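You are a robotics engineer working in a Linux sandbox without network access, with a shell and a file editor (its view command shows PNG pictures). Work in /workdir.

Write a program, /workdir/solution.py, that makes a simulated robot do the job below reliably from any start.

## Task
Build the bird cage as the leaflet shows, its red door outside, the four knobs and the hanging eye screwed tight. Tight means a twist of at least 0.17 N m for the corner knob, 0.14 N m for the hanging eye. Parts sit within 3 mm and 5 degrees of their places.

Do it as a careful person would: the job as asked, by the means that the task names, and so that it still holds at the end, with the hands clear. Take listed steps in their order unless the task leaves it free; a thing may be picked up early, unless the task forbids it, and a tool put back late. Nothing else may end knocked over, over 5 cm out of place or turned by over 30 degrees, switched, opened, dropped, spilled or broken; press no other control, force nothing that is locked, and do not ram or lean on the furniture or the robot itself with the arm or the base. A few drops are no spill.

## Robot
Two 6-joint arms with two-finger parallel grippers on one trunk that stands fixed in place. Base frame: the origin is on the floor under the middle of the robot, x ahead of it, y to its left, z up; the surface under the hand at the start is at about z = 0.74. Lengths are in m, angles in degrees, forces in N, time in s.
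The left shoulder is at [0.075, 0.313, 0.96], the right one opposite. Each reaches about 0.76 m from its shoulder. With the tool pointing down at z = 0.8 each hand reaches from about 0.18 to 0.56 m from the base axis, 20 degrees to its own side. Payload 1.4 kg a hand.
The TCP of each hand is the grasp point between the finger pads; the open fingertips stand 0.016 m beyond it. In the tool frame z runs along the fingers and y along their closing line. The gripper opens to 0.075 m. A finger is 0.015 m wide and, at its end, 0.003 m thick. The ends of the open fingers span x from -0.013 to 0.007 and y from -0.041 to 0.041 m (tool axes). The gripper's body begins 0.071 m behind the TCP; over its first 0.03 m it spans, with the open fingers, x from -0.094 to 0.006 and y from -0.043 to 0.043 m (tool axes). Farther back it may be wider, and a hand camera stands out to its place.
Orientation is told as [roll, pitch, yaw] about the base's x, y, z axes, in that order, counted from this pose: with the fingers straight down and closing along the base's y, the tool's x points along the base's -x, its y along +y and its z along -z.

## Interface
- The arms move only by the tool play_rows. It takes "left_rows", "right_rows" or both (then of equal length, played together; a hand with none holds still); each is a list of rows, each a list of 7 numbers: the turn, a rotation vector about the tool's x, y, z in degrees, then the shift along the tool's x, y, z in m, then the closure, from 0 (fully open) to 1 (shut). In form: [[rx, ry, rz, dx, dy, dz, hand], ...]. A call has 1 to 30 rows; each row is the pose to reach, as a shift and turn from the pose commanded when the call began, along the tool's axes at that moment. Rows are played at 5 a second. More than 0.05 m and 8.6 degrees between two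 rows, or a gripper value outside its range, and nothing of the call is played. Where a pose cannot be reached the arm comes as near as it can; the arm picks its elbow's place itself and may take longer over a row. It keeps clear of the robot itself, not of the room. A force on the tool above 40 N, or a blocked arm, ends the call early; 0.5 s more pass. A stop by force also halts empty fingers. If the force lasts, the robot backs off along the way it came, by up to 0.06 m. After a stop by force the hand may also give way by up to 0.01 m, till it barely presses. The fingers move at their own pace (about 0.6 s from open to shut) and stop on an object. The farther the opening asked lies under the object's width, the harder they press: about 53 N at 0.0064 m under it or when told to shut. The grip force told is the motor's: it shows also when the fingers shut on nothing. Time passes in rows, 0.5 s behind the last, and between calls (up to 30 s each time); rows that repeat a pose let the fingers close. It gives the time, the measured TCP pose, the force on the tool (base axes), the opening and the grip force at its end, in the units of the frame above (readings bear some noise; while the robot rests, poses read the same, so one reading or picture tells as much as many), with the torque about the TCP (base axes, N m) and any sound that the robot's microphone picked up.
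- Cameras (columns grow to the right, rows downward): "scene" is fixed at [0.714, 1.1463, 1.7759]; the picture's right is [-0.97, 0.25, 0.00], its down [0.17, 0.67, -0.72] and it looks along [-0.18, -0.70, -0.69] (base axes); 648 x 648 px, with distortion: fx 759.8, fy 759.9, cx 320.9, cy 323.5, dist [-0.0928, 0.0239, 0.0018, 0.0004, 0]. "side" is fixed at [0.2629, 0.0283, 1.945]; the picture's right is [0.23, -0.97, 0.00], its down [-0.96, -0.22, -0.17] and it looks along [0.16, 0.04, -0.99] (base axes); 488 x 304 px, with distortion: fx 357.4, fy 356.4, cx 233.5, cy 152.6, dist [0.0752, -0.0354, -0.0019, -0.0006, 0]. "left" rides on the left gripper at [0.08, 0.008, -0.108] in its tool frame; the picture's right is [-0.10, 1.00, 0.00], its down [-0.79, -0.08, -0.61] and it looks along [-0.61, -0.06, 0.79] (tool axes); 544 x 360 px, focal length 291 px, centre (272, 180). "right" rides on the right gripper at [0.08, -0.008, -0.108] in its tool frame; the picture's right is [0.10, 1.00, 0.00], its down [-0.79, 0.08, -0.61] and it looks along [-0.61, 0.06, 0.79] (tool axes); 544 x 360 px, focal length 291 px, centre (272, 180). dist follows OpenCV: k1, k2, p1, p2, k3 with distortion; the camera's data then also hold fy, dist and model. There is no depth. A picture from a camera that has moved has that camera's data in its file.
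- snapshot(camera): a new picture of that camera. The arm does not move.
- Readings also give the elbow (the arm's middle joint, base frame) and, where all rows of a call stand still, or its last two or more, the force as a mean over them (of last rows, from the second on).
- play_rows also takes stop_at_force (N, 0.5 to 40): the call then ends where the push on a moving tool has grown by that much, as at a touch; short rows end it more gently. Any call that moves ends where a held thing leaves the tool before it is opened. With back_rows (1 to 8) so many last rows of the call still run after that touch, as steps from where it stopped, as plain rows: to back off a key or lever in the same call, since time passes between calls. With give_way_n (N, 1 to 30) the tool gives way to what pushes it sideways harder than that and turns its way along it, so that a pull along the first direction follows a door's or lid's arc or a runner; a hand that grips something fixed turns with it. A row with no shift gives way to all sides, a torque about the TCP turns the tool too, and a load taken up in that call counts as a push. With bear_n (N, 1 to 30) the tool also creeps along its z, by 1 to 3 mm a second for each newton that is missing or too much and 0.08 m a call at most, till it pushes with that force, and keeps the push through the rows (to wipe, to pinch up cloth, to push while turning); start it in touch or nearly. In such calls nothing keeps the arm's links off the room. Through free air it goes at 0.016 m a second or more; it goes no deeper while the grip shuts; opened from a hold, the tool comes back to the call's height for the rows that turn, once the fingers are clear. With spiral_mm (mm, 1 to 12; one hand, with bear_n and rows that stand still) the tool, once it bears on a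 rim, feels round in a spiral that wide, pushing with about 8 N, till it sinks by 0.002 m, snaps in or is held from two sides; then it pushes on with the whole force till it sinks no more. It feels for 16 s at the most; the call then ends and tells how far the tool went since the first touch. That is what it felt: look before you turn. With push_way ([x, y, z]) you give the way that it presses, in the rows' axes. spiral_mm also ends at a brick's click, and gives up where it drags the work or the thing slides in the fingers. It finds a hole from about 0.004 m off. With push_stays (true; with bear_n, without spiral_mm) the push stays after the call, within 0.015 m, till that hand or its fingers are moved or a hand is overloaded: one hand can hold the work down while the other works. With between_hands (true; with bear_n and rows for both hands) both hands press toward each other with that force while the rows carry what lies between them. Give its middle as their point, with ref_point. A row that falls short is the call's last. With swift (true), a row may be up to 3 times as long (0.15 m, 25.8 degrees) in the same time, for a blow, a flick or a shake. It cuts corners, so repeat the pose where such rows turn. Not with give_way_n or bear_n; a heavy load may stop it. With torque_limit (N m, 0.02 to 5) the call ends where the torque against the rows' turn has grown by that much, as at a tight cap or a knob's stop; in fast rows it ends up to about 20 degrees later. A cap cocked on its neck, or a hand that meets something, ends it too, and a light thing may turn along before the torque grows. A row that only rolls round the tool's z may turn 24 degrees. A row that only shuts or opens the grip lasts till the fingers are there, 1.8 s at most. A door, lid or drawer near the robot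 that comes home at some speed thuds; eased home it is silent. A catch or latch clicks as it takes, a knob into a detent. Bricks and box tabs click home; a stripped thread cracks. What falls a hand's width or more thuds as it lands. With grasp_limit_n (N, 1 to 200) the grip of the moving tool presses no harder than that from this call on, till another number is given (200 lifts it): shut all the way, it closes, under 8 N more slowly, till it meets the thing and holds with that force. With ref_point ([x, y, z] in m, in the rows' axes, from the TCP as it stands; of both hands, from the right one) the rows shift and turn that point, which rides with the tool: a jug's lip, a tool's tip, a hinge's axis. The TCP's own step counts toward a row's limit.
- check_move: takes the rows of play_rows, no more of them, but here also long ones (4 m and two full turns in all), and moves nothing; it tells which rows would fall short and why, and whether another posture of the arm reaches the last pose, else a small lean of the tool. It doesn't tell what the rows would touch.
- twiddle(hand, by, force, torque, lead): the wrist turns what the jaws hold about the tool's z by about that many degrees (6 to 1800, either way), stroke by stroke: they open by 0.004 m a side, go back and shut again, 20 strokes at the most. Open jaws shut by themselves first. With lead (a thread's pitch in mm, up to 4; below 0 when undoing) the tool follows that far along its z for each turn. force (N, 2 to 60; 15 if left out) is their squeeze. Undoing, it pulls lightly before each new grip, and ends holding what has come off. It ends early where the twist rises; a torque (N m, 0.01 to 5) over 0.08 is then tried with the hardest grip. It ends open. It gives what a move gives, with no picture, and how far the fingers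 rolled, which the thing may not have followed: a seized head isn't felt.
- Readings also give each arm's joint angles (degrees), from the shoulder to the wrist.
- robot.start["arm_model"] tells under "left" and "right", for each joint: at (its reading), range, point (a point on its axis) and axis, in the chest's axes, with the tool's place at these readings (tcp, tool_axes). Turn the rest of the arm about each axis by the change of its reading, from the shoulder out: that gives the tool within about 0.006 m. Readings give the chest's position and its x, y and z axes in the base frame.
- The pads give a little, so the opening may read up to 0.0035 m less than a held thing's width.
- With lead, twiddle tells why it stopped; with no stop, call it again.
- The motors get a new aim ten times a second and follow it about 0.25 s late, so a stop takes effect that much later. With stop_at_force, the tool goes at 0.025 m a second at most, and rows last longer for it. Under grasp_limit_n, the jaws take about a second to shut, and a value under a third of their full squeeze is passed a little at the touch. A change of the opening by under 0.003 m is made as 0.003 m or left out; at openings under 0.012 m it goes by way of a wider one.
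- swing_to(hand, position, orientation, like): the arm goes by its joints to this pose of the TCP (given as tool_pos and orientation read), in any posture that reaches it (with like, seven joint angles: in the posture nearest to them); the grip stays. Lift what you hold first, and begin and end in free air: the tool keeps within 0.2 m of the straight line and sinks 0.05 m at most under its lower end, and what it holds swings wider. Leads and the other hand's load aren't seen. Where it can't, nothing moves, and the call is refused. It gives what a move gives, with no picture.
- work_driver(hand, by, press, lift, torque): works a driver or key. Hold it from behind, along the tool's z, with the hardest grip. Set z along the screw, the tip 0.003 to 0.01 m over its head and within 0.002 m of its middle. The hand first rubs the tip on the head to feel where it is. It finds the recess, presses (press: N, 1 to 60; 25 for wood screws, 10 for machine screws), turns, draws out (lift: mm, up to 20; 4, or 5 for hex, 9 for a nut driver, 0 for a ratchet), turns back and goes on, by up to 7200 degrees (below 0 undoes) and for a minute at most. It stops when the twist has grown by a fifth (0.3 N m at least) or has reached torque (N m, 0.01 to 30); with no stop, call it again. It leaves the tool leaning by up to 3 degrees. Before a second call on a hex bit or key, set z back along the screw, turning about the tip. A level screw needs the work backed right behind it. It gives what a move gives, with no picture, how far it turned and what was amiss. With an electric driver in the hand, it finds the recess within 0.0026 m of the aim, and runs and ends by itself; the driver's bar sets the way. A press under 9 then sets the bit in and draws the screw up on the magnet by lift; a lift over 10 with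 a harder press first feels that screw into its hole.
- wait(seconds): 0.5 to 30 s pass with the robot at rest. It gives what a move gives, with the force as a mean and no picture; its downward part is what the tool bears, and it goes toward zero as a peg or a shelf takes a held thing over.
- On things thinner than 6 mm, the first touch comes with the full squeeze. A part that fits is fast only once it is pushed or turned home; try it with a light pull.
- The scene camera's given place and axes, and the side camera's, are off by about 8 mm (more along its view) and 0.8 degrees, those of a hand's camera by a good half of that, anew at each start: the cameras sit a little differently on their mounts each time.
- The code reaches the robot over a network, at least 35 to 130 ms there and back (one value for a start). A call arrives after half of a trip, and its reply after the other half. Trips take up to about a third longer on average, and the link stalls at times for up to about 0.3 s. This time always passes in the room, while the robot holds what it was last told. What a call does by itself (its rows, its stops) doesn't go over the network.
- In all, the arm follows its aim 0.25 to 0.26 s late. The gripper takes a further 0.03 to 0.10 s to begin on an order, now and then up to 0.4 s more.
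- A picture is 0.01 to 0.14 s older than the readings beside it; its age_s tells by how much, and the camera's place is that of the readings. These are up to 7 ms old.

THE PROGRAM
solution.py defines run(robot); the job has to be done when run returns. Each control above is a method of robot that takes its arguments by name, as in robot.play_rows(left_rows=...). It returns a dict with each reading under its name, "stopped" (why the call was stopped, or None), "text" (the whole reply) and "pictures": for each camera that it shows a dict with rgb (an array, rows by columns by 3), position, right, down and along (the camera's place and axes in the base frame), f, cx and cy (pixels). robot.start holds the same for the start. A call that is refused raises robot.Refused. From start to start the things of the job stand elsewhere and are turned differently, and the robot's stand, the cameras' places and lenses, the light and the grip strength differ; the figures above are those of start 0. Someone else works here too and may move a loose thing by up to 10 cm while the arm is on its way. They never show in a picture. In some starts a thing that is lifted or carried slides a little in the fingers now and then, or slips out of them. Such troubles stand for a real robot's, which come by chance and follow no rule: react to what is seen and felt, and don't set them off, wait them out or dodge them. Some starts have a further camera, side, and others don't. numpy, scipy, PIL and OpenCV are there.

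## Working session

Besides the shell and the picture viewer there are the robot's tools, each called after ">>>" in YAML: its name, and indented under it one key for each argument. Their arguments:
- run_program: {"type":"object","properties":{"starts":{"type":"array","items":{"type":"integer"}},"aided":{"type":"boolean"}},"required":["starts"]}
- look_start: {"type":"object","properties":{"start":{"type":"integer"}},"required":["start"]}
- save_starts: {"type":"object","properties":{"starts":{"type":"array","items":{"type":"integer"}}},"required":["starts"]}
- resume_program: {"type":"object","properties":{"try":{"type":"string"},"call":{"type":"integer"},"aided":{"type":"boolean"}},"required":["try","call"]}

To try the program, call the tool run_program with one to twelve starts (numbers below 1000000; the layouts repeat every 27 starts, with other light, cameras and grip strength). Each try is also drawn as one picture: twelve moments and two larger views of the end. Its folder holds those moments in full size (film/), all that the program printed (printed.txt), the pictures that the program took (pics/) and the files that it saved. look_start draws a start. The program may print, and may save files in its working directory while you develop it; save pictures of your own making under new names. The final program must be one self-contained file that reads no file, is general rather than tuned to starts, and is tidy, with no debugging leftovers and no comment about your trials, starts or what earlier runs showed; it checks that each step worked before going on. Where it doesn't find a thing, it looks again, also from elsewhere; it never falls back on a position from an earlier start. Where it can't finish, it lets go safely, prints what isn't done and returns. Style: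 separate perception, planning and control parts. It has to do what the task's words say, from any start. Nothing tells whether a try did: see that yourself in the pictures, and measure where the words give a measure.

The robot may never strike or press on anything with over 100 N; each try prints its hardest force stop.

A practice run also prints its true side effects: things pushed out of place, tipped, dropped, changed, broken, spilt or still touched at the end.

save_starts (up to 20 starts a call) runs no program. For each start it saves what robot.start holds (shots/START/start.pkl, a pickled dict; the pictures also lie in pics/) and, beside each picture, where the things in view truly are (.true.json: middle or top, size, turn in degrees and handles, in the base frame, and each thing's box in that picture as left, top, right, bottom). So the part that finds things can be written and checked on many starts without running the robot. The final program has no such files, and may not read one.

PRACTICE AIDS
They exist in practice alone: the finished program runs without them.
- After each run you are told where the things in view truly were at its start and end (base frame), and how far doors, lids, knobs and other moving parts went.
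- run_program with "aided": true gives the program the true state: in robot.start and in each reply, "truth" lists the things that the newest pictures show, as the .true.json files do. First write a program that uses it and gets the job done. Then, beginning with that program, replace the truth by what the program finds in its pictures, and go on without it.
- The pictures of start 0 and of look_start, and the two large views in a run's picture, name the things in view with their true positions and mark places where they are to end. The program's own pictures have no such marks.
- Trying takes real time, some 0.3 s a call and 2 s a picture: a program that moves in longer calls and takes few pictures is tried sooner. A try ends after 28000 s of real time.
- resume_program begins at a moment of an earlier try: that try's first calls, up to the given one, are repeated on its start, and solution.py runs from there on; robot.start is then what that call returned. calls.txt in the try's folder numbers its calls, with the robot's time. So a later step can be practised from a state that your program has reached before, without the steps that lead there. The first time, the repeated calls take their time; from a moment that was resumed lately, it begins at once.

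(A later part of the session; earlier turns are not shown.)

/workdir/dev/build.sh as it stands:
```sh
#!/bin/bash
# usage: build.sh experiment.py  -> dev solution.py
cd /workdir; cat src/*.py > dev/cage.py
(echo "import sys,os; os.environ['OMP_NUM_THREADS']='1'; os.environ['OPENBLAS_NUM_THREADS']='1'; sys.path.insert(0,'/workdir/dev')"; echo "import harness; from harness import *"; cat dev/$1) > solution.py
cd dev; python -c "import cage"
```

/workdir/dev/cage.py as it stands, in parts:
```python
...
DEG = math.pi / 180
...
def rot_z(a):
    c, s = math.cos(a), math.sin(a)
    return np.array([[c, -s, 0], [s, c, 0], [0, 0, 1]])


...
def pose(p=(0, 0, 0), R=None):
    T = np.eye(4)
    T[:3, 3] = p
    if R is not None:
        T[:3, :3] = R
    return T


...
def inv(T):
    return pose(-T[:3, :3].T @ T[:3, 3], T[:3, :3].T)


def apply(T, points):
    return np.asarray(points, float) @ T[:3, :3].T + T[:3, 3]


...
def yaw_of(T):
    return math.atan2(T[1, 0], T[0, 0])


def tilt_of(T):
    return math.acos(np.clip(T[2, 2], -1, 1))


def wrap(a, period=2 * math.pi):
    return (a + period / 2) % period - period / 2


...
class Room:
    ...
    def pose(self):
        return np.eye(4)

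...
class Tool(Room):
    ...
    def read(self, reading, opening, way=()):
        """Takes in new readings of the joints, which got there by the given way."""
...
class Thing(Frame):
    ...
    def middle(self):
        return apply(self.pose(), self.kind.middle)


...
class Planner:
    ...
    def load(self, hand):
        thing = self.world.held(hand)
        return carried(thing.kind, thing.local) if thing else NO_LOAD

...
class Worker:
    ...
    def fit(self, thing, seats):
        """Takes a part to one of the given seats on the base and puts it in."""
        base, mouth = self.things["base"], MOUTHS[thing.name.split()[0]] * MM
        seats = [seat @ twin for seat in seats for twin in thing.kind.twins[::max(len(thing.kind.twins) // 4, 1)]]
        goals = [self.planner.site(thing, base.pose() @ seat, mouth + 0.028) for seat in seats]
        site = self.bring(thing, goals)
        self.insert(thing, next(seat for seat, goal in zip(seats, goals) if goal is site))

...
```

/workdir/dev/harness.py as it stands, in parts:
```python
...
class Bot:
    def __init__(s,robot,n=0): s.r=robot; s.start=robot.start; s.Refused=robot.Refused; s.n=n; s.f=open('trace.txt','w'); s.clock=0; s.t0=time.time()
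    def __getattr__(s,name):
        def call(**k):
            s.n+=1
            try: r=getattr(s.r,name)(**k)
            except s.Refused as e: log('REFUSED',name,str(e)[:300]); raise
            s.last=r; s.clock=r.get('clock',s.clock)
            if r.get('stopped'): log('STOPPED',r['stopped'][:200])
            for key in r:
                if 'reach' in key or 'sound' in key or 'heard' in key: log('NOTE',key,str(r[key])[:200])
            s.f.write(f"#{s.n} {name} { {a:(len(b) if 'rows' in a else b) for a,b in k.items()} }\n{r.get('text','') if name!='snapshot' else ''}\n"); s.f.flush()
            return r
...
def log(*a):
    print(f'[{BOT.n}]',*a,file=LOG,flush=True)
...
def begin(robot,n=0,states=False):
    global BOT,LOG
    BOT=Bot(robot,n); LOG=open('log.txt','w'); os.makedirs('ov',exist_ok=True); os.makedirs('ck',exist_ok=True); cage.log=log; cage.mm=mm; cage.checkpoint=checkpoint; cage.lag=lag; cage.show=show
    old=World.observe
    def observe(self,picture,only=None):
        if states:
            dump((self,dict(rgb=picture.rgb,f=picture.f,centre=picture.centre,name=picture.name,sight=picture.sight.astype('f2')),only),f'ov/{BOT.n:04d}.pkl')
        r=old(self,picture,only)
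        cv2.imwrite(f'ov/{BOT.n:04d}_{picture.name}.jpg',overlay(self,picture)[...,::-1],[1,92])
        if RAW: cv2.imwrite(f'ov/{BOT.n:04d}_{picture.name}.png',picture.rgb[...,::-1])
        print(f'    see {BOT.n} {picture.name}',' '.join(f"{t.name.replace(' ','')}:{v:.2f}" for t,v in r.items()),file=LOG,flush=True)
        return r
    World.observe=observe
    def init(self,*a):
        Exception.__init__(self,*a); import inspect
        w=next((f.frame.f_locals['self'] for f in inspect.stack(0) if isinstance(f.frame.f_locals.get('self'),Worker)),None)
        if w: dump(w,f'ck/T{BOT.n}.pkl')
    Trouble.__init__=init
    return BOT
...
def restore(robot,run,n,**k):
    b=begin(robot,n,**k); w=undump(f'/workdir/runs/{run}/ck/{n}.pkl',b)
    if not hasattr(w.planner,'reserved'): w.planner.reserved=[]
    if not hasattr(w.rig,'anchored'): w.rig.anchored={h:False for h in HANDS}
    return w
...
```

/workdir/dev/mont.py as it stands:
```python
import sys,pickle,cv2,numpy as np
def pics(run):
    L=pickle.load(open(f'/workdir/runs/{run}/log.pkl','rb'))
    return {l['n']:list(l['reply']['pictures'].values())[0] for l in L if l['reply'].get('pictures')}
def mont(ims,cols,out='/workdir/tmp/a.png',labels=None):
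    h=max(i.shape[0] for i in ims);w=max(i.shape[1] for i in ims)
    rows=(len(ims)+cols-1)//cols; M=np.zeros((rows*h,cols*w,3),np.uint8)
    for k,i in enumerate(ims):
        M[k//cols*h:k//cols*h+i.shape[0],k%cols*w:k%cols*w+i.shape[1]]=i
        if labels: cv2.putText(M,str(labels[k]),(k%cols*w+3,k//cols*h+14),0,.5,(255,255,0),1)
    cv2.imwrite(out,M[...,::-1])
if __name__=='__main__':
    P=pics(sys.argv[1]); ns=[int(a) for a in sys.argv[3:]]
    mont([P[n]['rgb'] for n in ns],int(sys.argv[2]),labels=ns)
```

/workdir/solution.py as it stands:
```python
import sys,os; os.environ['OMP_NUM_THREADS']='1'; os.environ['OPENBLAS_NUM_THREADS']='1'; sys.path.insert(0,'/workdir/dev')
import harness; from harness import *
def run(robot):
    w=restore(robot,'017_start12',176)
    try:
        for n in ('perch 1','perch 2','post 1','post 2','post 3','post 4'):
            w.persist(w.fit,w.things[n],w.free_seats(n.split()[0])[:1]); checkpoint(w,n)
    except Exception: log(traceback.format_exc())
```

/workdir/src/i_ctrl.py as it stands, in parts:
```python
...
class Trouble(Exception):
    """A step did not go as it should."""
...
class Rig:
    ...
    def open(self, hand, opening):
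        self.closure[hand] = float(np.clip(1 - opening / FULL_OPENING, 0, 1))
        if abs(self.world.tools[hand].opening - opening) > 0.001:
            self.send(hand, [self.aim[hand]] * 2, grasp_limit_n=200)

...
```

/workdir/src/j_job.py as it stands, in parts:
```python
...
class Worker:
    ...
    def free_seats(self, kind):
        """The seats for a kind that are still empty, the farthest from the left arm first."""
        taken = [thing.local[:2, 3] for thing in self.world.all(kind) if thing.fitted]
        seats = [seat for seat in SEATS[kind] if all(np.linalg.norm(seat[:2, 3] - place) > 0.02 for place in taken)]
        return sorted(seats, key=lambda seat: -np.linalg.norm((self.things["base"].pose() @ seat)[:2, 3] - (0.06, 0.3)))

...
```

```bash
cd /workdir; cat src/d_see.py; grep -n "^def \|^[A-Z_, ]* = " src/a_geom.py | cut -c1-150; grep -n "    def \|^def \|^class " src/b_shape.py src/c_arm.py src/g_find.py | cut -c1-170
```

```text
# ---------------------------------------------------------------------------- perception: edges

# For each material: its tone, and how much that varies in brightness, in saturation and in hue.
TONES, TONE_SPREADS = np.hsplit(np.array([
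    (4.7, 0.08, -0.12, 0.7, 0.3, 0.2), (4.85, -0.14, 0.06, 0.45, 0.09, 0.04), (4.5, 0.42, -0.37, 0.4, 0.14, 0.06),
    (3.85, 0.32, -0.24, 0.4, 0.15, 0.08), (4.9, 0.25, -0.42, 0.4, 0.09, 0.05), (4.85, 0.21, -0.31, 0.4, 0.1, 0.05),
    (4.45, 0.25, -0.75, 0.5, 0.28, 0.08), (4.4, -0.64, -0.6, 0.4, 0.16, 0.08), (4.45, 0.17, -1.05, 0.45, 0.35, 0.08),
    (4.5, 0.86, -0.14, 0.4, 0.2, 0.07), (3.9, 0.03, -0.06, 0.5, 0.08, 0.06), (5.2, 0.05, -0.1, 0.4, 0.08, 0.06),
    (3.4, 0.2, -0.15, 0.5, 0.2, 0.1)]), 2)
GREY = np.array([0.03, -0.08])
PALM_ROW = 283


def tone(rgb):
    """Log brightness and two log colour ratios: light and colour cast only add to these."""
    logs = np.log(rgb + 12.0)
    return np.stack([logs @ (0.3, 0.5, 0.2), logs[..., 0] - logs[..., 1], logs[..., 2] - logs[..., 1]], -1)


class Picture:
    """A picture free of distortion, with the place that the robot gives for its camera."""

    def __init__(self, data):
        self.f, self.centre = float(data["f"]), np.array([data["cx"], data["cy"]], float) - 0.5
        self.rgb = np.asarray(data["rgb"])
        self.height, self.width = self.rgb.shape[:2]
        valid = np.ones((self.height, self.width), np.uint8)
        if data.get("dist") is not None:
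            K = np.array([[self.f, 0, self.centre[0]], [0, self.f, self.centre[1]], [0, 0, 1]])
            given = K.copy()
            given[1, 1] = data.get("fy", self.f)
            maps = cv2.initUndistortRectifyMap(given, np.array(data["dist"], float), None, K,
                                               (self.width, self.height), cv2.CV_32FC1)
            self.rgb = cv2.remap(self.rgb, *maps, cv2.INTER_CUBIC)
            valid = cv2.remap(valid, *maps, cv2.INTER_NEAREST)
        self.sight = cv2.erode(valid, np.ones((5, 5), np.uint8), borderValue=0) * np.float32(99)
        self.smooth = cv2.GaussianBlur(self.rgb.astype(np.float32), (0, 0), 0.6)
        axes = np.array([data["right"], data["down"], data["along"]], float).T
        self.given = pose(data["position"], Rotation.from_matrix(axes).as_matrix())

    def project(self, points):
        """Pixels of points given in the camera's frame."""
        return points[..., :2] / np.maximum(points[..., 2:], 1e-3) * self.f + self.centre

    def rays(self, pixels):
        flat = (np.asarray(pixels, float) - self.centre) / self.f
        return np.concatenate([flat, np.ones_like(flat[..., :1])], -1)

    def hide(self, centres, radii):
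        """Notes that balls of the robot, given in the camera's frame, block the sight."""
        blocked = np.full_like(self.sight, 99)
        distances, angles = np.linalg.norm(centres, axis=1), np.arange(12) * math.pi / 6
        for i in np.argsort(-distances):
            if centres[i, 2] > 0.4 * distances[i]:
                size = 1.04 * radii[i] + 1.5 * distances[i] / self.f
                rim = centres[i] + size * np.column_stack([np.cos(angles), np.sin(angles)]) @ align(EZ, centres[i]).T[:2]
                cv2.fillConvexPoly(blocked, np.round(self.project(rim)).clip(-3000, 3000).astype(np.int32), centres[i, 2])
        self.sight = np.minimum(self.sight, blocked)

    def shows(self, pixels, depth):
        """Whether points at these pixels and depths are in the picture and not behind the robot."""
        u, v = np.round(pixels).astype(int).T
        inside = (u >= 0) & (v >= 0) & (u < self.width) & (v < self.height)
        return inside & (self.sight[v * inside, u * inside] > depth)


class Tracer:
    """Casts a picture's rays at shapes whose poses are given in the camera's frame."""

    def __init__(self, picture, placed):
        self.picture = picture
        self.first = np.cumsum([0] + [len(s.kind) for s, _ in placed])
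        self.R = np.concatenate([T[:3, :3] @ s.R for s, T in placed])
        self.origin = -np.einsum("nji,nj->ni", self.R, np.vstack([apply(T, s.centre) for s, T in placed]))
        self.kind, self.half, self.bore, self.material = (
            np.concatenate([getattr(s, name) for s, _ in placed]) for name in ("kind", "half", "bore", "material"))
        corners = np.concatenate([apply(T, s.corners) for s, T in placed])
        pixels = picture.project(corners)
        self.lo, self.hi = pixels.min(1), pixels.max(1)
        self.ahead = corners[..., 2].max(1) > 0

    def cast(self, pixels):
        """For each pixel the solid that is hit (-1 for none), its depth and the normal there."""
        near = (self.hi >= pixels.min(0, initial=9999)) & (self.lo <= pixels.max(0, initial=0))
        live = np.flatnonzero(self.ahead & near.all(1))
        lo, hi, u, v = self.lo[live], self.hi[live], pixels[:, :1], pixels[:, 1:]
        ray, j = np.nonzero((u >= lo[:, 0]) & (u <= hi[:, 0]) & (v >= lo[:, 1]) & (v <= hi[:, 1]))
        j = live[j]
        o, half, kind = self.origin[j], self.half[j], self.kind[j]
        d = np.einsum("nji,nj->ni", self.R[j], self.picture.rays(pixels)[ray]) + 1e-12
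        enter, leave = (-np.sign(d) * half - o) / d, (np.sign(d) * half - o) / d
        near, far = enter.max(1), leave.min(1)
        keep = np.flatnonzero((near < far) & (near > 0))
        ray, j, o, d, half, kind, near, far = (a[keep] for a in (ray, j, o, d, half, kind, near, far))
        face = enter[keep].argmax(1)
        normal = np.eye(3)[face] * -np.sign(d)
        k = np.flatnonzero(kind != BOX)
        flat = np.where((kind[k] == TUBE)[:, None], (1.0, 1.0, 0.0), 1.0)
        of, df = o[k] * flat, d[k] * flat
        a, b, c = (df * df).sum(1), (of * df).sum(1), (of * of).sum(1)
        outer, inner = b * b - a * (c - half[k, 0] ** 2), b * b - a * (c - self.bore[j[k]] ** 2)
        t_in, t_out = (-b - np.sqrt(np.abs(outer))) / a, (-b + np.sqrt(np.abs(outer))) / a
        t = np.maximum(near[k], t_in)
        hollow = (inner > 0) & (np.abs(t + b / a) < np.sqrt(np.abs(inner)) / a)
        t = np.where(hollow, (-b + np.sqrt(np.abs(inner))) / a, t)
        curved, radial = t > near[k], (of + t[:, None] * df) * np.where(hollow, -1, 1)[:, None]
        normal[k[curved]] = radial[curved] / np.linalg.norm(radial[curved], axis=1, keepdims=True)
        near[k] = np.where((outer > 0) & (t < np.minimum(far[k], t_out)), t, np.inf)
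        order = np.argsort(-near)
        order = order[np.isfinite(near[order])]
        best = np.full(len(pixels), -1)
        best[ray[order]] = order
        hit = best >= 0
        solid, depth, normals = np.full(len(pixels), -1), np.full(len(pixels), 9.0), np.zeros((len(pixels), 3))
        solid[hit], depth[hit] = j[best[hit]], near[best[hit]]
        normals[hit] = np.einsum("nij,nj->ni", self.R[solid[hit]], normal[best[hit]])
        return solid, depth, normals

    def render(self):
        """The material and the depth at each pixel."""
        height, width = self.picture.height, self.picture.width
        material, depth = np.zeros((height // 2, width // 2), np.uint8), np.zeros((height // 2, width // 2), np.float32)
        for top, left in itertools.product(range(0, height // 2, 40), range(0, width // 2, 40)):
            v, u = np.mgrid[top:min(top + 40, height // 2), left:min(left + 40, width // 2)].reshape(2, -1)
            solid, depth[v, u], _ = self.cast(np.column_stack([u, v]) * 2 + 0.5)
            material[v, u] = np.where(solid >= 0, self.material[solid], UNKNOWN)
        return [cv2.resize(image, (width, height), interpolation=cv2.INTER_NEAREST) for image in (material, depth)]


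class Marks:
    """Points on the visible edges of placed shapes, with the steps of tone expected across them."""

    def __init__(self, picture, placed, chosen):
        self.picture = picture
        columns = [self.scatter(i, *placed[i]) for i in chosen]
        self.body, self.solid, self.point, run = map(np.concatenate, zip(*columns))
        self.aim(run)
        self.keep(picture.shows(self.pixel, self.point[:, 2]))
        self.sort_out(Tracer(picture, placed))

    def scatter(self, index, shape, T):
        """Marks at even spacing along the part of a shape's outline that lies in the picture."""
        A, B, solid, facing = shape.outline(inv(T)[:3, 3])
        a, b = apply(T, A), apply(T, B)
        f, w, h = self.picture.f, self.picture.width * 0.52, self.picture.height * 0.52
        start, end = np.zeros(len(A)), np.ones(len(A))
        for plane, least in (((0, 0, 1), 0.02), ((f, 0, w), 0), ((-f, 0, w), 0), ((0, f, h), 0), ((0, -f, h), 0)):
            da, db = a @ plane - least, b @ plane - least
            cut = da / (da - db + 1e-12)
            start, end = np.where(da < 0, np.maximum(start, cut), start), np.where(db < 0, np.minimum(end, cut), end)
            facing = facing & ((da > 0) | (db > 0))
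        first, last = (a + (b - a) * share[:, None] for share in (start, end))
        length = np.linalg.norm(self.picture.project(last) - self.picture.project(first), axis=1) * (facing & (end > start))
        spacing = np.clip(length.sum() / 250, 1.5, 7)
        count = (length / spacing + np.arange(len(A)) * 0.618 % 1).astype(int)
        line = np.repeat(np.arange(len(A)), count)
        share = (np.arange(len(line)) - np.repeat(np.cumsum(count) - count, count) + 0.5) / count[line]
        share = share * first[line, 2] / (share * first[line, 2] + (1 - share) * last[line, 2])
        return np.full(len(line), index), solid[line], first[line] + (last - first)[line] * share[:, None], (b - a)[line]

    def aim(self, run):
        self.pixel = self.picture.project(self.point)
        along = self.picture.project(self.point + 1e-3 * run) - self.pixel
        self.normal = along[:, ::-1] * (1, -1) / (np.linalg.norm(along, axis=1, keepdims=True) + 1e-12)

    def keep(self, chosen):
        for name, value in list(vars(self).items()):
            if isinstance(value, np.ndarray):
                setattr(self, name, value[chosen])

    def sort_out(self, tracer):
        """Drops marks that are hidden or lie on no real edge."""
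        n = len(self.pixel)
        reach = np.clip(0.0009 * self.picture.f / self.point[:, 2:], 0.35, 1.0)
        pixels = np.vstack([self.pixel - reach * self.normal, self.pixel + reach * self.normal])
        solid, depth, normal = tracer.cast(pixels)
        material = np.where((solid >= 0) & self.picture.shows(pixels, depth), tracer.material[solid], UNKNOWN).reshape(2, n)
        own = solid.reshape(2, n) == tracer.first[self.body] + self.solid
        behind = depth.reshape(2, n) - self.point[:, 2]
        slack = 0.0015 + 3 * reach[:, 0] * self.point[:, 2] / self.picture.f
        visible = own.any(0) & (own | (behind > -slack)).all(0)
        crease = (normal[:n] * normal[n:]).sum(1) < 0.7
        apart = (~own & (behind > 0.004)).any(0)
        self.sides, self.outward = material.T, own[0] - 1.0 * own[1]
        self.keep(visible & (crease | apart | (material[0] != material[1])))

    def search(self, reach, count=4):
        """Along each mark's normal, the offsets of the likeliest edges and how well each fits."""
        step = 0.5 if reach <= 6 else 1.0
        margin = int(round(2 / step))
        offsets = np.arange(-int(reach / step) - margin, int(reach / step) + margin + 1) * step
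        grid = self.pixel[:, None] + offsets[:, None] * self.normal[:, None]
        side = self.normal[:, None, ::-1] * (1.2, -1.2)
        strips = [cv2.remap(self.picture.smooth, (grid + k * side).astype(np.float32), None, cv2.INTER_LINEAR,
                            borderMode=cv2.BORDER_REPLICATE) for k in (-1, 0, 1)]
        profile, lag = sum(strips) / 3, int(round(1 / step))
        slope = np.zeros(profile.shape[:2])
        slope[:, lag:-lag] = np.linalg.norm(profile[:, 2 * lag:] - profile[:, :-2 * lag], axis=2)
        inner = slope[:, margin:-margin]
        before, after = slope[:, margin - 1:-margin - 1], slope[:, margin + 1:-margin + 1]
        row, col = np.nonzero((inner > before) & (inner >= after) & (inner > 6))
        top, before, after = inner[row, col], before[row, col], after[row, col]
        offset = offsets[col + margin] + step * 0.5 * (before - after) / (before + after - 2 * top)
        first, second = profile[row, col], profile[row, col + 2 * margin]
        contrast = top / (np.linalg.norm(first + second, axis=1) / 2 + 60)
        aslant = np.linalg.norm(strips[2][row, col + margin] - strips[0][row, col + margin], axis=1) / (1.2 * top)
        fit = np.tanh(contrast / 0.15) * np.exp(-(aslant / 0.6) ** 2) * self.agreement(row, tone(second) - tone(first))
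        fit *= self.picture.shows(grid[row, col + margin], self.point[row, 2])
        order = np.lexsort((-fit, row))
        rank = np.arange(len(row)) - np.searchsorted(row[order], row[order])
        order, rank = order[rank < count], rank[rank < count]
        self.offsets, self.fits = np.zeros((2, len(self.pixel), count))
        self.offsets[row[order], rank], self.fits[row[order], rank] = offset[order], fit[order]

    def agreement(self, row, seen):
        """How well seen steps of tone agree with those between the materials on a mark's two sides."""
        sides = self.sides[row]
        scale = np.array([0.45, 0.12, 0.12])
        expected, seen = (TONES[sides[:, 1]] - TONES[sides[:, 0]]) / scale, seen / scale
        size = (expected ** 2).sum(1)
        share = np.clip((seen * expected).sum(1) / (size + 1e-9), 0.4, 1.4)
        miss = ((seen - share[:, None] * expected) ** 2).sum(1) / (1.5 + 0.06 * size)
        fit = np.exp(-0.5 * miss) * np.where(sides[:, 0] == sides[:, 1], 0.6, 1.0)
        return np.where((sides == UNKNOWN).any(1), 0.5, fit)

    def slopes(self, rows, origin):
        """How fast marks move along their normals, in pixels, as their body shifts and turns about a point."""
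        point, normal = self.point[rows], self.normal[rows]
        pull = np.column_stack([normal, -(normal * point[:, :2]).sum(1) / point[:, 2]]) * self.picture.f / point[:, 2:]
        return np.hstack([pull, np.cross(point - origin, pull)])

    def seek(self, slopes, mean, precision, reach, rng):
        """The move of the marks' body, within reach, that brings most of them onto edges."""
        rows = rng.permutation(len(slopes))[:300]
        slopes, metric = slopes[rows], slopes.T @ slopes / len(slopes)
        cells, moves = np.arange(-int(reach) - 1, int(reach) + 2), np.zeros((1, 6))
        for jitter in reach / 3 * np.array([1, 0.4, 0.25, 0.15, 0.1, 0.06]):
            near = (cells[:, None] - self.offsets[rows, None]) / max(min(jitter, reach / 6), 1)
            table = (self.fits[rows, None] / (1 + near ** 2)).max(2) * (np.abs(cells) <= reach)
            root = np.linalg.cholesky(np.linalg.inv(precision + 2 * metric / jitter ** 2))
            count = 1500 if len(moves) == 1 else 600
            moves = np.vstack([moves, moves[rng.integers(len(moves), size=count)] + rng.normal(size=(count, 6)) @ root.T])
            hits = np.clip(np.rint(moves @ slopes.T).astype(int) - cells[0], 0, len(cells) - 1)
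            score = table[np.arange(len(rows)), hits].sum(1) - 0.25 * ((moves - mean) @ precision * (moves - mean)).sum(1)
            moves = moves[np.argsort(-score)[:25]]
        return moves[0]

    def settle(self, rows, slopes, mean, precision, move, widths):
        """Robust least squares for the move of the marks' body; gives it with the edges' evidence."""
        offsets, fits, index = self.offsets[rows], self.fits[rows], np.arange(len(rows))
        scale = MM * self.picture.f / self.point[rows, 2]
        heading = np.floor(np.arctan2(*self.normal[rows].T) * 4 / math.pi + 0.5).astype(int) % 4
        edge = np.unique((self.body[rows] * 100 + self.solid[rows]) * 4 + heading, return_inverse=True)[1]
        swell = self.outward[rows] * np.hypot(0.25, 0.1 * scale)
        slopes, move = np.column_stack([slopes, swell]), np.append(move, 0)
        for width in widths:
            weights = fits / (1 + ((offsets - (slopes @ move)[:, None]) / width) ** 2) ** 2
            best = weights.argmax(1)
            weight = weights[index, best]
            trust = weight / (0.15 * width ** 2 + np.bincount(edge, weight)[edge] * (0.12 ** 2 + (0.1 * scale) ** 2))
            H, b = slopes.T @ (slopes * trust[:, None]), slopes.T @ (trust * offsets[index, best])
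            H[6, 6] += 1
            sharpness, pull = H[:6, :6] - np.outer(H[6, :6], H[6, :6]) / H[6, 6], b[:6] - H[6, :6] * b[6] / H[6, 6]
            move[:6] = np.linalg.solve(sharpness + precision, pull + precision @ mean)
            move[6] = (b[6] - H[6, :6] @ move[:6]) / H[6, 6]
        return Evidence(move[:6], sharpness, pull, self.support(rows, slopes @ move, 1 + 0.15 * scale), len(rows))

    def support(self, rows, shifts, width):
        """The share of the expected edges that are there."""
        found = (self.fits[rows] / (1 + ((self.offsets[rows] - shifts[:, None]) / width[:, None]) ** 2) ** 2).max(1)
        due = self.due(rows)
        return float((found * due).sum() / (due * np.maximum(due, 0.5)).sum())

    def due(self, rows):
        """How surely each mark's edge shows in a picture."""
        sides = self.sides[rows]
        return np.where(sides[:, 0] == sides[:, 1], 0.25, np.where((sides == UNKNOWN).any(1), 0.5, 1.0))


Evidence = collections.namedtuple("Evidence", "move sharpness pull support count")


class FingerMarks(Marks):
    """Marks on the outline of a hand's own open fingers, which are darker than what lies behind them."""

    def __init__(self, picture, tool, opening):
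        self.picture, lines = picture, []
        z, front, back, thick, setback = FINGER[:-1].T * MM
        for k in PAIR:
            outer = np.column_stack([front, k * (thick + opening / 2), z])
            inner = np.column_stack([back, k * (setback + opening / 2), z])
            lines += [(a, b, (0, k, 0)) for a, b in zip(outer, outer[1:])] + [(a, b, (0, -k, 0)) for a, b in zip(inner, inner[1:])]
            lines.append(((front[0], k * opening / 2, z[0]), outer[0], EZ))
        a, b, out = (np.repeat(column, 6, axis=0) for column in zip(*lines))
        local = a + (b - a) * (np.arange(len(a))[:, None] % 6 + 0.5) / 6
        self.point, self.solid, self.body = apply(tool, local), np.arange(len(a)) // 6, np.zeros(len(a), int)
        self.aim((b - a) @ tool[:3, :3].T)
        self.normal *= np.sign(((picture.project(apply(tool, local + MM * out)) - self.pixel) * self.normal).sum(1))[:, None]
        self.sides, self.outward = np.tile((BLACK, TABLE), (len(a), 1)), np.full(len(a), 0.3)

    def agreement(self, row, seen):
        return np.tanh(np.maximum(seen[:, 0], 0) / 0.4)


def fit_body(make_marks, T, covariance, reach, rng):
    """Fits a rigid body, from coarse to fine, whose pose in the camera's frame is expected to be T."""
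    precision, guess = np.linalg.inv(covariance), T
    while True:
        marks, mean, move = make_marks(guess), gap(T, guess), np.zeros(6)
        rows = np.arange(len(marks.pixel))
        if len(rows) < 6:
            return guess, None
        marks.search(reach, 6 if reach > 6 else 3)
        slopes = marks.slopes(rows, guess[:3, 3])
        if reach <= 4:
            return guess, marks.settle(rows, slopes, mean, precision, move, (1.5, 1.0, 0.8, 0.8))
        move = marks.seek(slopes, mean, precision, reach, rng)
        guess = nudge(guess, marks.settle(rows, slopes, mean, precision, move, np.full(3, max(reach / 10, 1))).move)
        reach = max(reach / 2.5, 4)
21:MM = 0.001
22:DEG = math.pi / 180
23:TABLE_Z = 0.74
24:EX, EY, EZ = np.eye(3)
25:HANDS = ("left", "right")
28:def unit(v):
32:def rot_x(a):
37:def rot_y(a):
42:def rot_z(a):
47:def skew(v):
51:def rot(vector):
55:def rotvec(R):
63:def pose(p=(0, 0, 0), R=None):
64:    T = np.eye(4)
71:def flat_pose(x, y, yaw, z=TABLE_Z):
75:def inv(T):
79:def apply(T, points):
83:def shifted(T, offset):
88:def turned(T, R, about):
93:def nudge(T, d):
98:def gap(T, U):
103:def lever(arm):
108:def twice(R):
113:def spread(shift, turn):
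118:def yaw_of(T):
122:def tilt_of(T):
126:def wrap(a, period=2 * math.pi):
130:def align(a, b):
src/b_shape.py:9:class Shape:
src/b_shape.py:12:    def __init__(self):
src/b_shape.py:15:    def box(self, x, y, z, material, R=None, edges=True):
src/b_shape.py:27:    def tube(self, a, b, radius, material, bore=0.0, rims=True, edges=True):
src/b_shape.py:44:    def ball(self, centre, radius, material):
src/b_shape.py:49:    def include(self, other, T):
src/b_shape.py:57:    def done(self):
src/b_shape.py:69:    def distance(self, points):
src/b_shape.py:79:    def skin(self, count, rng):
src/b_shape.py:104:    def cover(self, size):
src/b_shape.py:113:    def outline(self, eye):
src/c_arm.py:19:def tool_axes(pitch, yaw, roll=0.0):
src/c_arm.py:24:def turns(axis, angles):
src/c_arm.py:32:def chain(a, b, radius, count):
src/c_arm.py:36:class Kinematics:
src/c_arm.py:39:    def __init__(self, hand):
src/c_arm.py:58:    def frames(self, q):
src/c_arm.py:73:    def forward(self, q):
src/c_arm.py:80:    def axes(self, R):
src/c_arm.py:84:    def jacobian(self, q):
src/c_arm.py:90:    def weight(self, q):
src/c_arm.py:99:    def inverse(self, T):
src/c_arm.py:118:    def fingers(self, opening):
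src/c_arm.py:122:    def body(self, q, opening, extra=np.zeros((0, 4))):
src/c_arm.py:133:def joint_room(q):
src/g_find.py:5:def likeness(tones, material):
src/g_find.py:12:class Chart:
src/g_find.py:15:    def __init__(self, picture, into, things):
src/g_find.py:34:    def hits(self, u, v, height):
src/g_find.py:40:    def score(self, kind, poses, count):
src/g_find.py:55:    def support(self, kind, T, rng):
src/g_find.py:67:class Finder:
src/g_find.py:70:    def __init__(self, world):
src/g_find.py:73:    def charts(self, pictures):
src/g_find.py:77:    def ground(self, points, kind):
src/g_find.py:87:    def lay(self, kind, rests, places):
src/g_find.py:94:    def guesses(self, kind, chart, count):
src/g_find.py:105:    def search(self, kind, charts, allowed, tries=6):
src/g_find.py:107:        def score(rests, places, count):
src/g_find.py:133:    def on_table(self, places):
src/g_find.py:140:    def best(self, thing, charts, near=None, within=0.15, looks=None):
src/g_find.py:145:        def allowed(places):
src/g_find.py:153:    def settle(self, thing, T):
src/g_find.py:160:    def find(self, things, pictures, least=1.0, **where):
```

```bash
cd /workdir; ls shots/12 shots/12/pics; python - <<'E'
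import json,glob
f=sorted(glob.glob('shots/12/pics/*scene*.true.json'))[0]
d=json.load(open(f))
for t in (d if isinstance(d,list) else d.get('things',d)):
    print(json.dumps(t)[:330])
E
cat dev/L; cat dev/env.py | head -30
```

```text
shots/12:
pics
start.pkl

shots/12/pics:
000_left.json
000_left.png
000_left.true.json
000_right.json
000_right.png
000_right.true.json
000_scene.json
000_scene.png
000_scene.true.json
000_side.json
000_side.png
000_side.true.json
{"name": "cage base", "centre": [0.512, 0.052, 0.838], "size": [0.23, 0.17, 0.196], "yaw": 167.0, "tilt": 0, "foot_top_z": [0.74, 0.936], "box": [328, 226, 466, 394]}
{"name": "cage floor insert", "centre": [0.317, -0.303, 0.753], "size": [0.178, 0.118, 0.026], "yaw": -80.0, "tilt": 0, "foot_top_z": [0.74, 0.766], "box": [140, 313, 244, 409]}
{"name": "short cage panel", "centre": [0.4, 0.33, 0.823], "size": [0.126, 0.006, 0.151], "yaw": -90.0, "tilt": 0, "foot_top_z": [0.748, 0.899], "box": [423, 174, 480, 247]}
{"name": "short cage panel", "centre": [0.46, 0.33, 0.823], "size": [0.126, 0.006, 0.151], "yaw": -90.0, "tilt": 0, "foot_top_z": [0.748, 0.899], "box": [441, 190, 500, 264]}
{"name": "doorway cage panel", "centre": [0.515, 0.33, 0.823], "size": [0.186, 0.016, 0.151], "yaw": -90.0, "tilt": 0, "foot_top_z": [0.748, 0.899], "box": [451, 201, 532, 288]}
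{"name": "long cage panel", "centre": [0.58, 0.33, 0.823], "size": [0.186, 0.006, 0.151], "yaw": -90.0, "tilt": 0, "foot_top_z": [0.748, 0.899], "box": [470, 218, 554, 307]}
{"name": "cage door", "centre": [0.378, 0.211, 0.75], "size": [0.052, 0.024, 0.066], "yaw": 161.0, "tilt": 61, "foot_top_z": [0.723, 0.777], "box": [382, 234, 416, 266]}
{"name": "corner post", "centre": [0.33, 0.415, 0.828], "size": [0.02, 0.02, 0.16], "yaw": -90.0, "tilt": 0, "foot_top_z": [0.748, 0.908], "box": [441, 145, 469, 203]}
{"name": "corner post", "centre": [0.33, 0.358, 0.828], "size": [0.02, 0.02, 0.16], "yaw": -90.0, "tilt": 0, "foot_top_z": [0.748, 0.908], "box": [425, 156, 452, 214]}
{"name": "corner post", "centre": [0.33, 0.301, 0.828], "size": [0.02, 0.02, 0.16], "yaw": -90.0, "tilt": 0, "foot_top_z": [0.748, 0.908], "box": [408, 167, 433, 225]}
{"name": "corner post", "centre": [0.33, 0.244, 0.828], "size": [0.02, 0.02, 0.16], "yaw": -90.0, "tilt": 0, "foot_top_z": [0.748, 0.908], "box": [390, 179, 413, 237]}
{"name": "perch", "centre": [0.38, 0.478, 0.787], "size": [0.06, 0.012, 0.079], "yaw": -90.0, "tilt": 0, "foot_top_z": [0.748, 0.827], "box": [476, 171, 498, 197]}
{"name": "seed cup", "centre": [0.497, -0.413, 0.755], "size": [0.032, 0.032, 0.03], "yaw": 175.0, "tilt": 0, "foot_top_z": [0.74, 0.77], "box": [183, 451, 204, 472]}
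{"name": "perch", "centre": [0.46, 0.478, 0.787], "size": [0.06, 0.012, 0.079], "yaw": -90.0, "tilt": 0, "foot_top_z": [0.748, 0.827], "box": [502, 190, 523, 217]}
{"name": "seed cup", "centre": [0.443, -0.418, 0.755], "size": [0.032, 0.032, 0.03], "yaw": -24.0, "tilt": 0, "foot_top_z": [0.74, 0.77], "box": [165, 430, 186, 452]}
{"name": "cage roof", "centre": [0.542, -0.224, 0.771], "size": [0.23, 0.17, 0.063], "yaw": -76.0, "tilt": 0, "foot_top_z": [0.74, 0.803], "box": [217, 353, 362, 498]}
#!/bin/bash
# log of a run without the see lines
d=$(ls -d /workdir/runs/${1}* | tail -1); grep -v '^    see' $d/log.txt | cut -c1-${2:-200}
import os
os.environ['OMP_NUM_THREADS']='1';os.environ['OPENBLAS_NUM_THREADS']='1'
import glob,pickle,json,time,sys
os.system('cat /workdir/src/*.py > /workdir/dev/cage.py')
import cage,harness
from harness import *
np.set_printoptions(precision=2,suppress=True,linewidth=200)
from mont import mont
def start_of(n): return pickle.load(open(f'/workdir/shots/{n}/start.pkl','rb'))
def reading_of(d,h):
    T=pose(d[h+'_tool_pos'],Rotation.from_euler('xyz',d[h+'_orientation'],degrees=True).as_matrix()@TOOL_DOWN)
    return Kinematics(h).inverse(T)
def world_of(d):
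    w=World()
    for h in HANDS: w.tools[h].read(reading_of(d,h),d[h+'_opening']); w.tools[h].lash[:]=0
    return w
def truth(start):
    T={}
    for f in glob.glob(f'/workdir/shots/{start}/pics/*.true.json'):
        for t in json.load(open(f))['things']: T[(t['name'],tuple(t['centre']))]=t
    nm={'cage base':'base','cage floor insert':'tray','short cage panel':'short','long cage panel':'long','doorway cage panel':'doorway','corner post':'post','perch':'perch','seed cup':'cup','cage roof':'roof','cage door':'door'}
    return [(nm[t['name']],t) for t in T.values()]
def ideal(rack=(.63,.33)):
    w=World()
    def put(n,T,par=None): t=w.things[n]; t.reset(par or w.room,T,ON_TABLE); t.known=True; return t
    r=put('rack',flat_pose(*rack,0)); put('table',pose((.0055,-.264,0)),r); put('leaflet',flat_pose(rack[0]+.13,rack[1]-.31,0))
    for n,T in SLOTS.items(): put(n,T,r)
    for t in w.tools.values(): t.arm.foot[:3,:3]=np.eye(3)
    w.put=put; P=Planner(w); P.surveyed=True
    return w,P
```

```bash
cd /workdir; cat >> dev/harness.py <<'E'
NAMES={'cage base':'base','cage floor insert':'tray','short cage panel':'short','long cage panel':'long','doorway cage panel':'doorway','corner post':'post','perch':'perch','seed cup':'cup','cage roof':'roof','cage door':'door'}
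TRUE={}
def tru(w,thing):
    """estimate and truth of a thing's middle in the base's frame (mm), with tilt and yaw"""
    t=BOT.truth
    if not t: return ''
    t=t['things'] if isinstance(t,dict) else t
    for o in t:
        if NAMES.get(o['name'])=='base': TRUE['base']=o
    b=TRUE.get('base'); kind=thing.name.split()[0]
    c=[o for o in t if NAMES.get(o['name'])==kind]
    if not b or not c: return 'TRUTH?'
    o=min(c,key=lambda o:np.linalg.norm(o['centre']-thing.middle()))
    B=w.things['base'].pose(); yb=b['yaw']*DEG; yb+=round(wrap(yaw_of(B)-yb)/math.pi)*math.pi
    rel=rot_z(-yb)@(np.array(o['centre'])-b['centre'])+(0,0,.098)
    L=inv(B)@thing.pose(); est=apply(L,thing.kind.middle)
    per=2*math.pi/len(thing.kind.twins)
    return f"ERR {np.round((est-rel)*1e3,1)} tilt e{tilt_of(L)/DEG:.1f} t{o['tilt']} yaw e{wrap(yaw_of(L),math.pi/2)/DEG:.1f} t{wrap(o['yaw']*DEG-yb,math.pi/2)/DEG:.0f} true {np.round(rel*1e3,1)}"
E
python - <<'E'
import re
p='/workdir/dev/harness.py'; s=open(p).read()
s=s.replace("s.clock=0; s.t0=time.time()","s.clock=0; s.t0=time.time(); s.truth=robot.start.get('truth')")
s=s.replace("s.last=r; s.clock=r.get('clock',s.clock)","s.last=r; s.clock=r.get('clock',s.clock); s.truth=r.get('truth') or s.truth")
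s=s.replace("cage.show=show","cage.show=show; cage.tru=tru")
open(p,'w').write(s)
E
cat > dev/x4.py <<'E'
def run(robot):
    w=restore(robot,'018_start12',240,states=True)
    old=w.look
    def look(camera,only=None):
        p=old(camera,only); t=w.things['post 1']
        log('   ',camera,round(p.supports.get(t,-1),2),tru(w,t)); 
        if harness.BOT.n>275: raise KeyboardInterrupt
        return p
    w.look=look
    Trouble.__init__=Exception.__init__
    try:
        w.fit(w.things['post 1'],w.free_seats('post')[:1])
    except BaseException: log(traceback.format_exc())
E
dev/build.sh x4.py
```

```text
(no output)
```

>>> resume_program:
  try: "018_start12"
  call: 240
  aided: true

```text
start 12: the program ran to its end; ended at 565 s after 37 calls; force stops 0; side effects: cg post4 is still touched; picture: runs/019_start12/film.png
truly, at the start (base frame, m): cage base middle [0.512, 0.052, 0.838], turned 167.0 degrees; cage floor insert middle [0.317, -0.303, 0.753], turned -80.0 degrees; short cage panel middle [0.4, 0.33, 0.823], turned -90.0 degrees; short cage panel middle [0.46, 0.33, 0.823], turned -90.0 degrees; doorway cage panel middle [0.515, 0.33, 0.823], turned -90.0 degrees; long cage panel middle [0.58, 0.33, 0.823], turned -90.0 degrees; cage door middle [0.378, 0.211, 0.75], turned 161.0 degrees; corner post middle [0.33, 0.415, 0.828], turned -90.0 degrees; corner post middle [0.33, 0.358, 0.828], turned -90.0 degrees; corner post middle [0.33, 0.301, 0.828], turned -90.0 degrees; corner post middle [0.33, 0.244, 0.828], turned -90.0 degrees; perch middle [0.38, 0.478, 0.787], turned -90.0 degrees; seed cup middle [0.497, -0.413, 0.755], turned 175.0 degrees; perch middle [0.46, 0.478, 0.787], turned -90.0 degrees; seed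 cup middle [0.443, -0.418, 0.755], turned -24.0 degrees; cage roof middle [0.542, -0.224, 0.771], turned -76.0 degrees
truly, at the end (base frame, m): cage base middle [0.384, 0.018, 0.838], turned 176.0 degrees; cage floor insert middle [0.383, 0.018, 0.768], turned -4.0 degrees; short cage panel middle [0.4, 0.33, 0.823], turned -90.0 degrees; short cage panel middle [0.46, 0.33, 0.823], turned -90.0 degrees; doorway cage panel middle [0.515, 0.33, 0.823], turned -90.0 degrees; long cage panel middle [0.58, 0.33, 0.823], turned -90.0 degrees; cage door middle [0.378, 0.211, 0.75], turned 161.0 degrees; corner post middle [0.33, 0.415, 0.828], turned -90.0 degrees; corner post middle [0.33, 0.358, 0.828], turned -90.0 degrees; corner post middle [0.33, 0.301, 0.828], turned -90.0 degrees; corner post middle [0.473, -0.063, 1.018], turned -91.0 degrees; perch middle [0.413, 0.038, 0.798], turned 86.0 degrees; seed cup middle [0.441, -0.017, 0.774], turned -157.0 degrees; perch middle [0.354, -0.002, 0.798], turned 86.0 degrees; seed cup middle [0.326, 0.053, 0.774], turned 65.0 degrees; cage roof middle [0.542, -0.224, 0.771], turned -76.0 degrees
```

```bash
cd /workdir; dev/L 019 220 | head -60
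```

```text
[240] route post 1 1.1 r[0,0,125]p60>seat
[245]     right 0.34 ERR [-0.2 -1.3 -0.2] tilt e0.1 t0 yaw e3.6 t4 true [  69.6 -221.7   88. ]
[247]     right 0.17 ERR [-0.2 -1.3 -0.2] tilt e0.1 t0 yaw e3.8 t4 true [  69.6 -221.7   88. ]
[249] at [-1.5 1.1 -0.6 | -0.0 -0.0 -0.0] -1.2
[251]     right 0.26 ERR [-0.9 -0.8  0. ] tilt e1.4 t1 yaw e1.8 t4 true [  71.5 -219.5  139. ]
[251] hold 0.26 [-0.2 -0.9 -0.5 | 2.1 0.0 0.8]
[253]     right 0.43 ERR [-2.9 -3.2  1.4] tilt e0.9 t1 yaw e-0.5 t2 true [-96.3  72.5 295. ]
[253] hold 0.43 [-3.0 0.3 3.9 | 0.4 -1.8 0.3]
[254] views 50 [0.44 0.46 0.47 0.48 0.49 0.49 0.49 0.49]
[256]     right 0.46 ERR [-3.4 -3.9  0.5] tilt e0.7 t2 yaw e0.1 t3 true [-95.4  73.5 284. ]
[257]     left 0.09 ERR [-3.4 -3.9  0.5] tilt e0.7 t2 yaw e0.1 t3 true [-95.4  73.5 284. ]
[257]   seen [2.1 -0.5 190.5 | -0.1 -0.7 0.1] [1.1 1.3 0.4 | 0.7 0.6 0.5]
[258] hover [1.5 2.3 183.1 | 0.8 -0.6 -0.1]
[259]     right 0.46 ERR [-4.  -3.9  1.6] tilt e1.0 t3 yaw e0.0 t3 true [-95.4  74.5 276. ]
[260]     left 0.08 ERR [-4.  -3.9  1.6] tilt e1.0 t3 yaw e0.0 t3 true [-95.4  74.5 276. ]
[260]   seen [1.4 1.7 183.6 | 0.8 -0.6 0.0] 
[261] down [-3.2 -2.4 182.6 | -0.8 0.8 0.1]
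[262]     right 0.48 ERR [-4.9 -3.3  1.6] tilt e1.2 t1 yaw e0.4 t3 true [-98.3  72.3 276. ]
[263]     left 0.11 ERR [-4.9 -3.3  1.6] tilt e1.2 t1 yaw e0.4 t3 true [-98.3  72.3 276. ]
[263]   seen [-4.5 -2.1 183.6 | -0.8 0.9 0.4] 
[264] hover [1.8 -0.1 183.4 | 0.1 -0.2 -0.2]
[265]     right 0.49 ERR [-4.6 -5.1  2. ] tilt e0.2 t2 yaw e-0.2 t3 true [-94.4  74.6 276. ]
[266]     left 0.1 ERR [-4.6 -5.   2. ] tilt e0.2 t2 yaw e-0.2 t3 true [-94.4  74.6 276. ]
[266]   seen [1.2 -0.2 184.0 | 0.1 -0.2 -0.2] 
[267] down [-3.4 -2.4 182.8 | -0.7 1.0 0.0]
[268]     right 0.47 ERR [-4.8 -4.   1.8] tilt e1.2 t1 yaw e0.3 t3 true [-98.4  73.3 276. ]
[269]     left 0.1 ERR [-4.8 -3.9  1.8] tilt e1.2 t1 yaw e0.3 t3 true [-98.4  73.3 276. ]
[269]   seen [-4.6 -1.5 183.8 | -0.6 1.1 0.3] 
[270] hover [1.0 -0.4 185.9 | -0.1 -0.2 -0.2]
[271]     right 0.46 ERR [-5.2 -5.1  1.3] tilt e0.3 t2 yaw e-0.1 t3 true [-94.4  74.6 279. ]
[272]     left 0.07 ERR [-5.2 -5.1  1.3] tilt e0.3 t2 yaw e-0.1 t3 true [-94.4  74.6 279. ]
[272]   seen [0.7 -0.4 186.3 | 0.0 -0.3 -0.1] 
[273] down [-4.2 -2.5 183.3 | -0.6 1.2 0.2]
[274]     right 0.46 ERR [-5.5 -3.9  2.1] tilt e1.4 t1 yaw e0.4 t3 true [-98.4  73.3 276. ]
[275]     left 0.1 ERR [-5.5 -3.9  2.1] tilt e1.4 t1 yaw e0.4 t3 true [-98.4  73.3 276. ]
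[275]   seen [-5.6 -1.3 184.1 | -0.6 1.3 0.4] 
[276] hover [0.9 -0.2 185.3 | 0.0 -0.1 -0.2]
[277]     right 0.48 ERR [-5.  -5.1  1.8] tilt e0.2 t1 yaw e-0.1 t3 true [-94.4  74.6 278. ]
[277] Traceback (most recent call last):
  File "solution.py", line 14, in run
    w.fit(w.things['post 1'],w.free_seats('post')[:1])
    ~~~~~^^^^^^^^^^^^^^^^^^^^^^^^^^^^^^^^^^^^^^^^^^^^^
  File "/workdir/dev/cage.py", line 2259, in fit
    self.insert(thing, next(seat for seat, goal in zip(seats, goals) if goal is site))
    ~~~~~~~~~~~^^^^^^^^^^^^^^^^^^^^^^^^^^^^^^^^^^^^^^^^^^^^^^^^^^^^^^^^^^^^^^^^^^^^^^^
  File "/workdir/dev/cage.py", line 2230, in insert
    look()
    ~~~~^^
  File "/workdir/dev/cage.py", line 2217, in look
    self.look(camera)
    ~~~~~~~~~^^^^^^^^
  File "solution.py", line 9, in look
    if harness.BOT.n>275: raise KeyboardInterrupt
                          ^^^^^^^^^^^^^^^^^^^^^^^
KeyboardInterrupt
```

```bash
cd /workdir/dev; cat ov.py; python ov.py 019 s1 c2 251 r253 253 257
```

```text
import sys,glob,cv2,numpy as np
# usage: ov.py run n1 n2 ... [cCOLS] [sSCALE]
run=glob.glob(f'/workdir/runs/{sys.argv[1]}*')[0]; cols=2; sc=1; ims=[]
for a in sys.argv[2:]:
    if a[0]=='c': cols=int(a[1:]); continue
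    if a[0]=='s': sc=float(a[1:]); continue
    crop=None
    if ':' in a: a,c=a.split(':'); crop=[int(v) for v in c.split(',')]
    raw=a[0]=='r'; a=a.lstrip('r')
    for f in sorted(glob.glob(f'{run}/ov/{int(a):04d}_*'+('.png' if raw else '.jpg'))):
        im=cv2.imread(f)
        if raw: im=(255*(im/255.)**.6).astype("uint8")
        if crop: im=im[crop[1]:crop[3],crop[0]:crop[2]]
        elif im.shape[0]==360: im=im[:290]
        im=cv2.resize(im,None,fx=sc,fy=sc,interpolation=cv2.INTER_CUBIC); cv2.putText(im,f.split('/')[-1][:-4],(3,12),0,.45,(0,0,255),1); ims.append(im)
h=max(i.shape[0] for i in ims); w=max(i.shape[1] for i in ims); cols=min(cols,len(ims)); rows=-(-len(ims)//cols)
o=np.zeros((rows*h,cols*w,3),'uint8')
for k,i in enumerate(ims): o[k//cols*h:k//cols*h+i.shape[0],k%cols*w:k%cols*w+i.shape[1]]=i
cv2.imwrite('/workdir/tmp/a.png',o)
```

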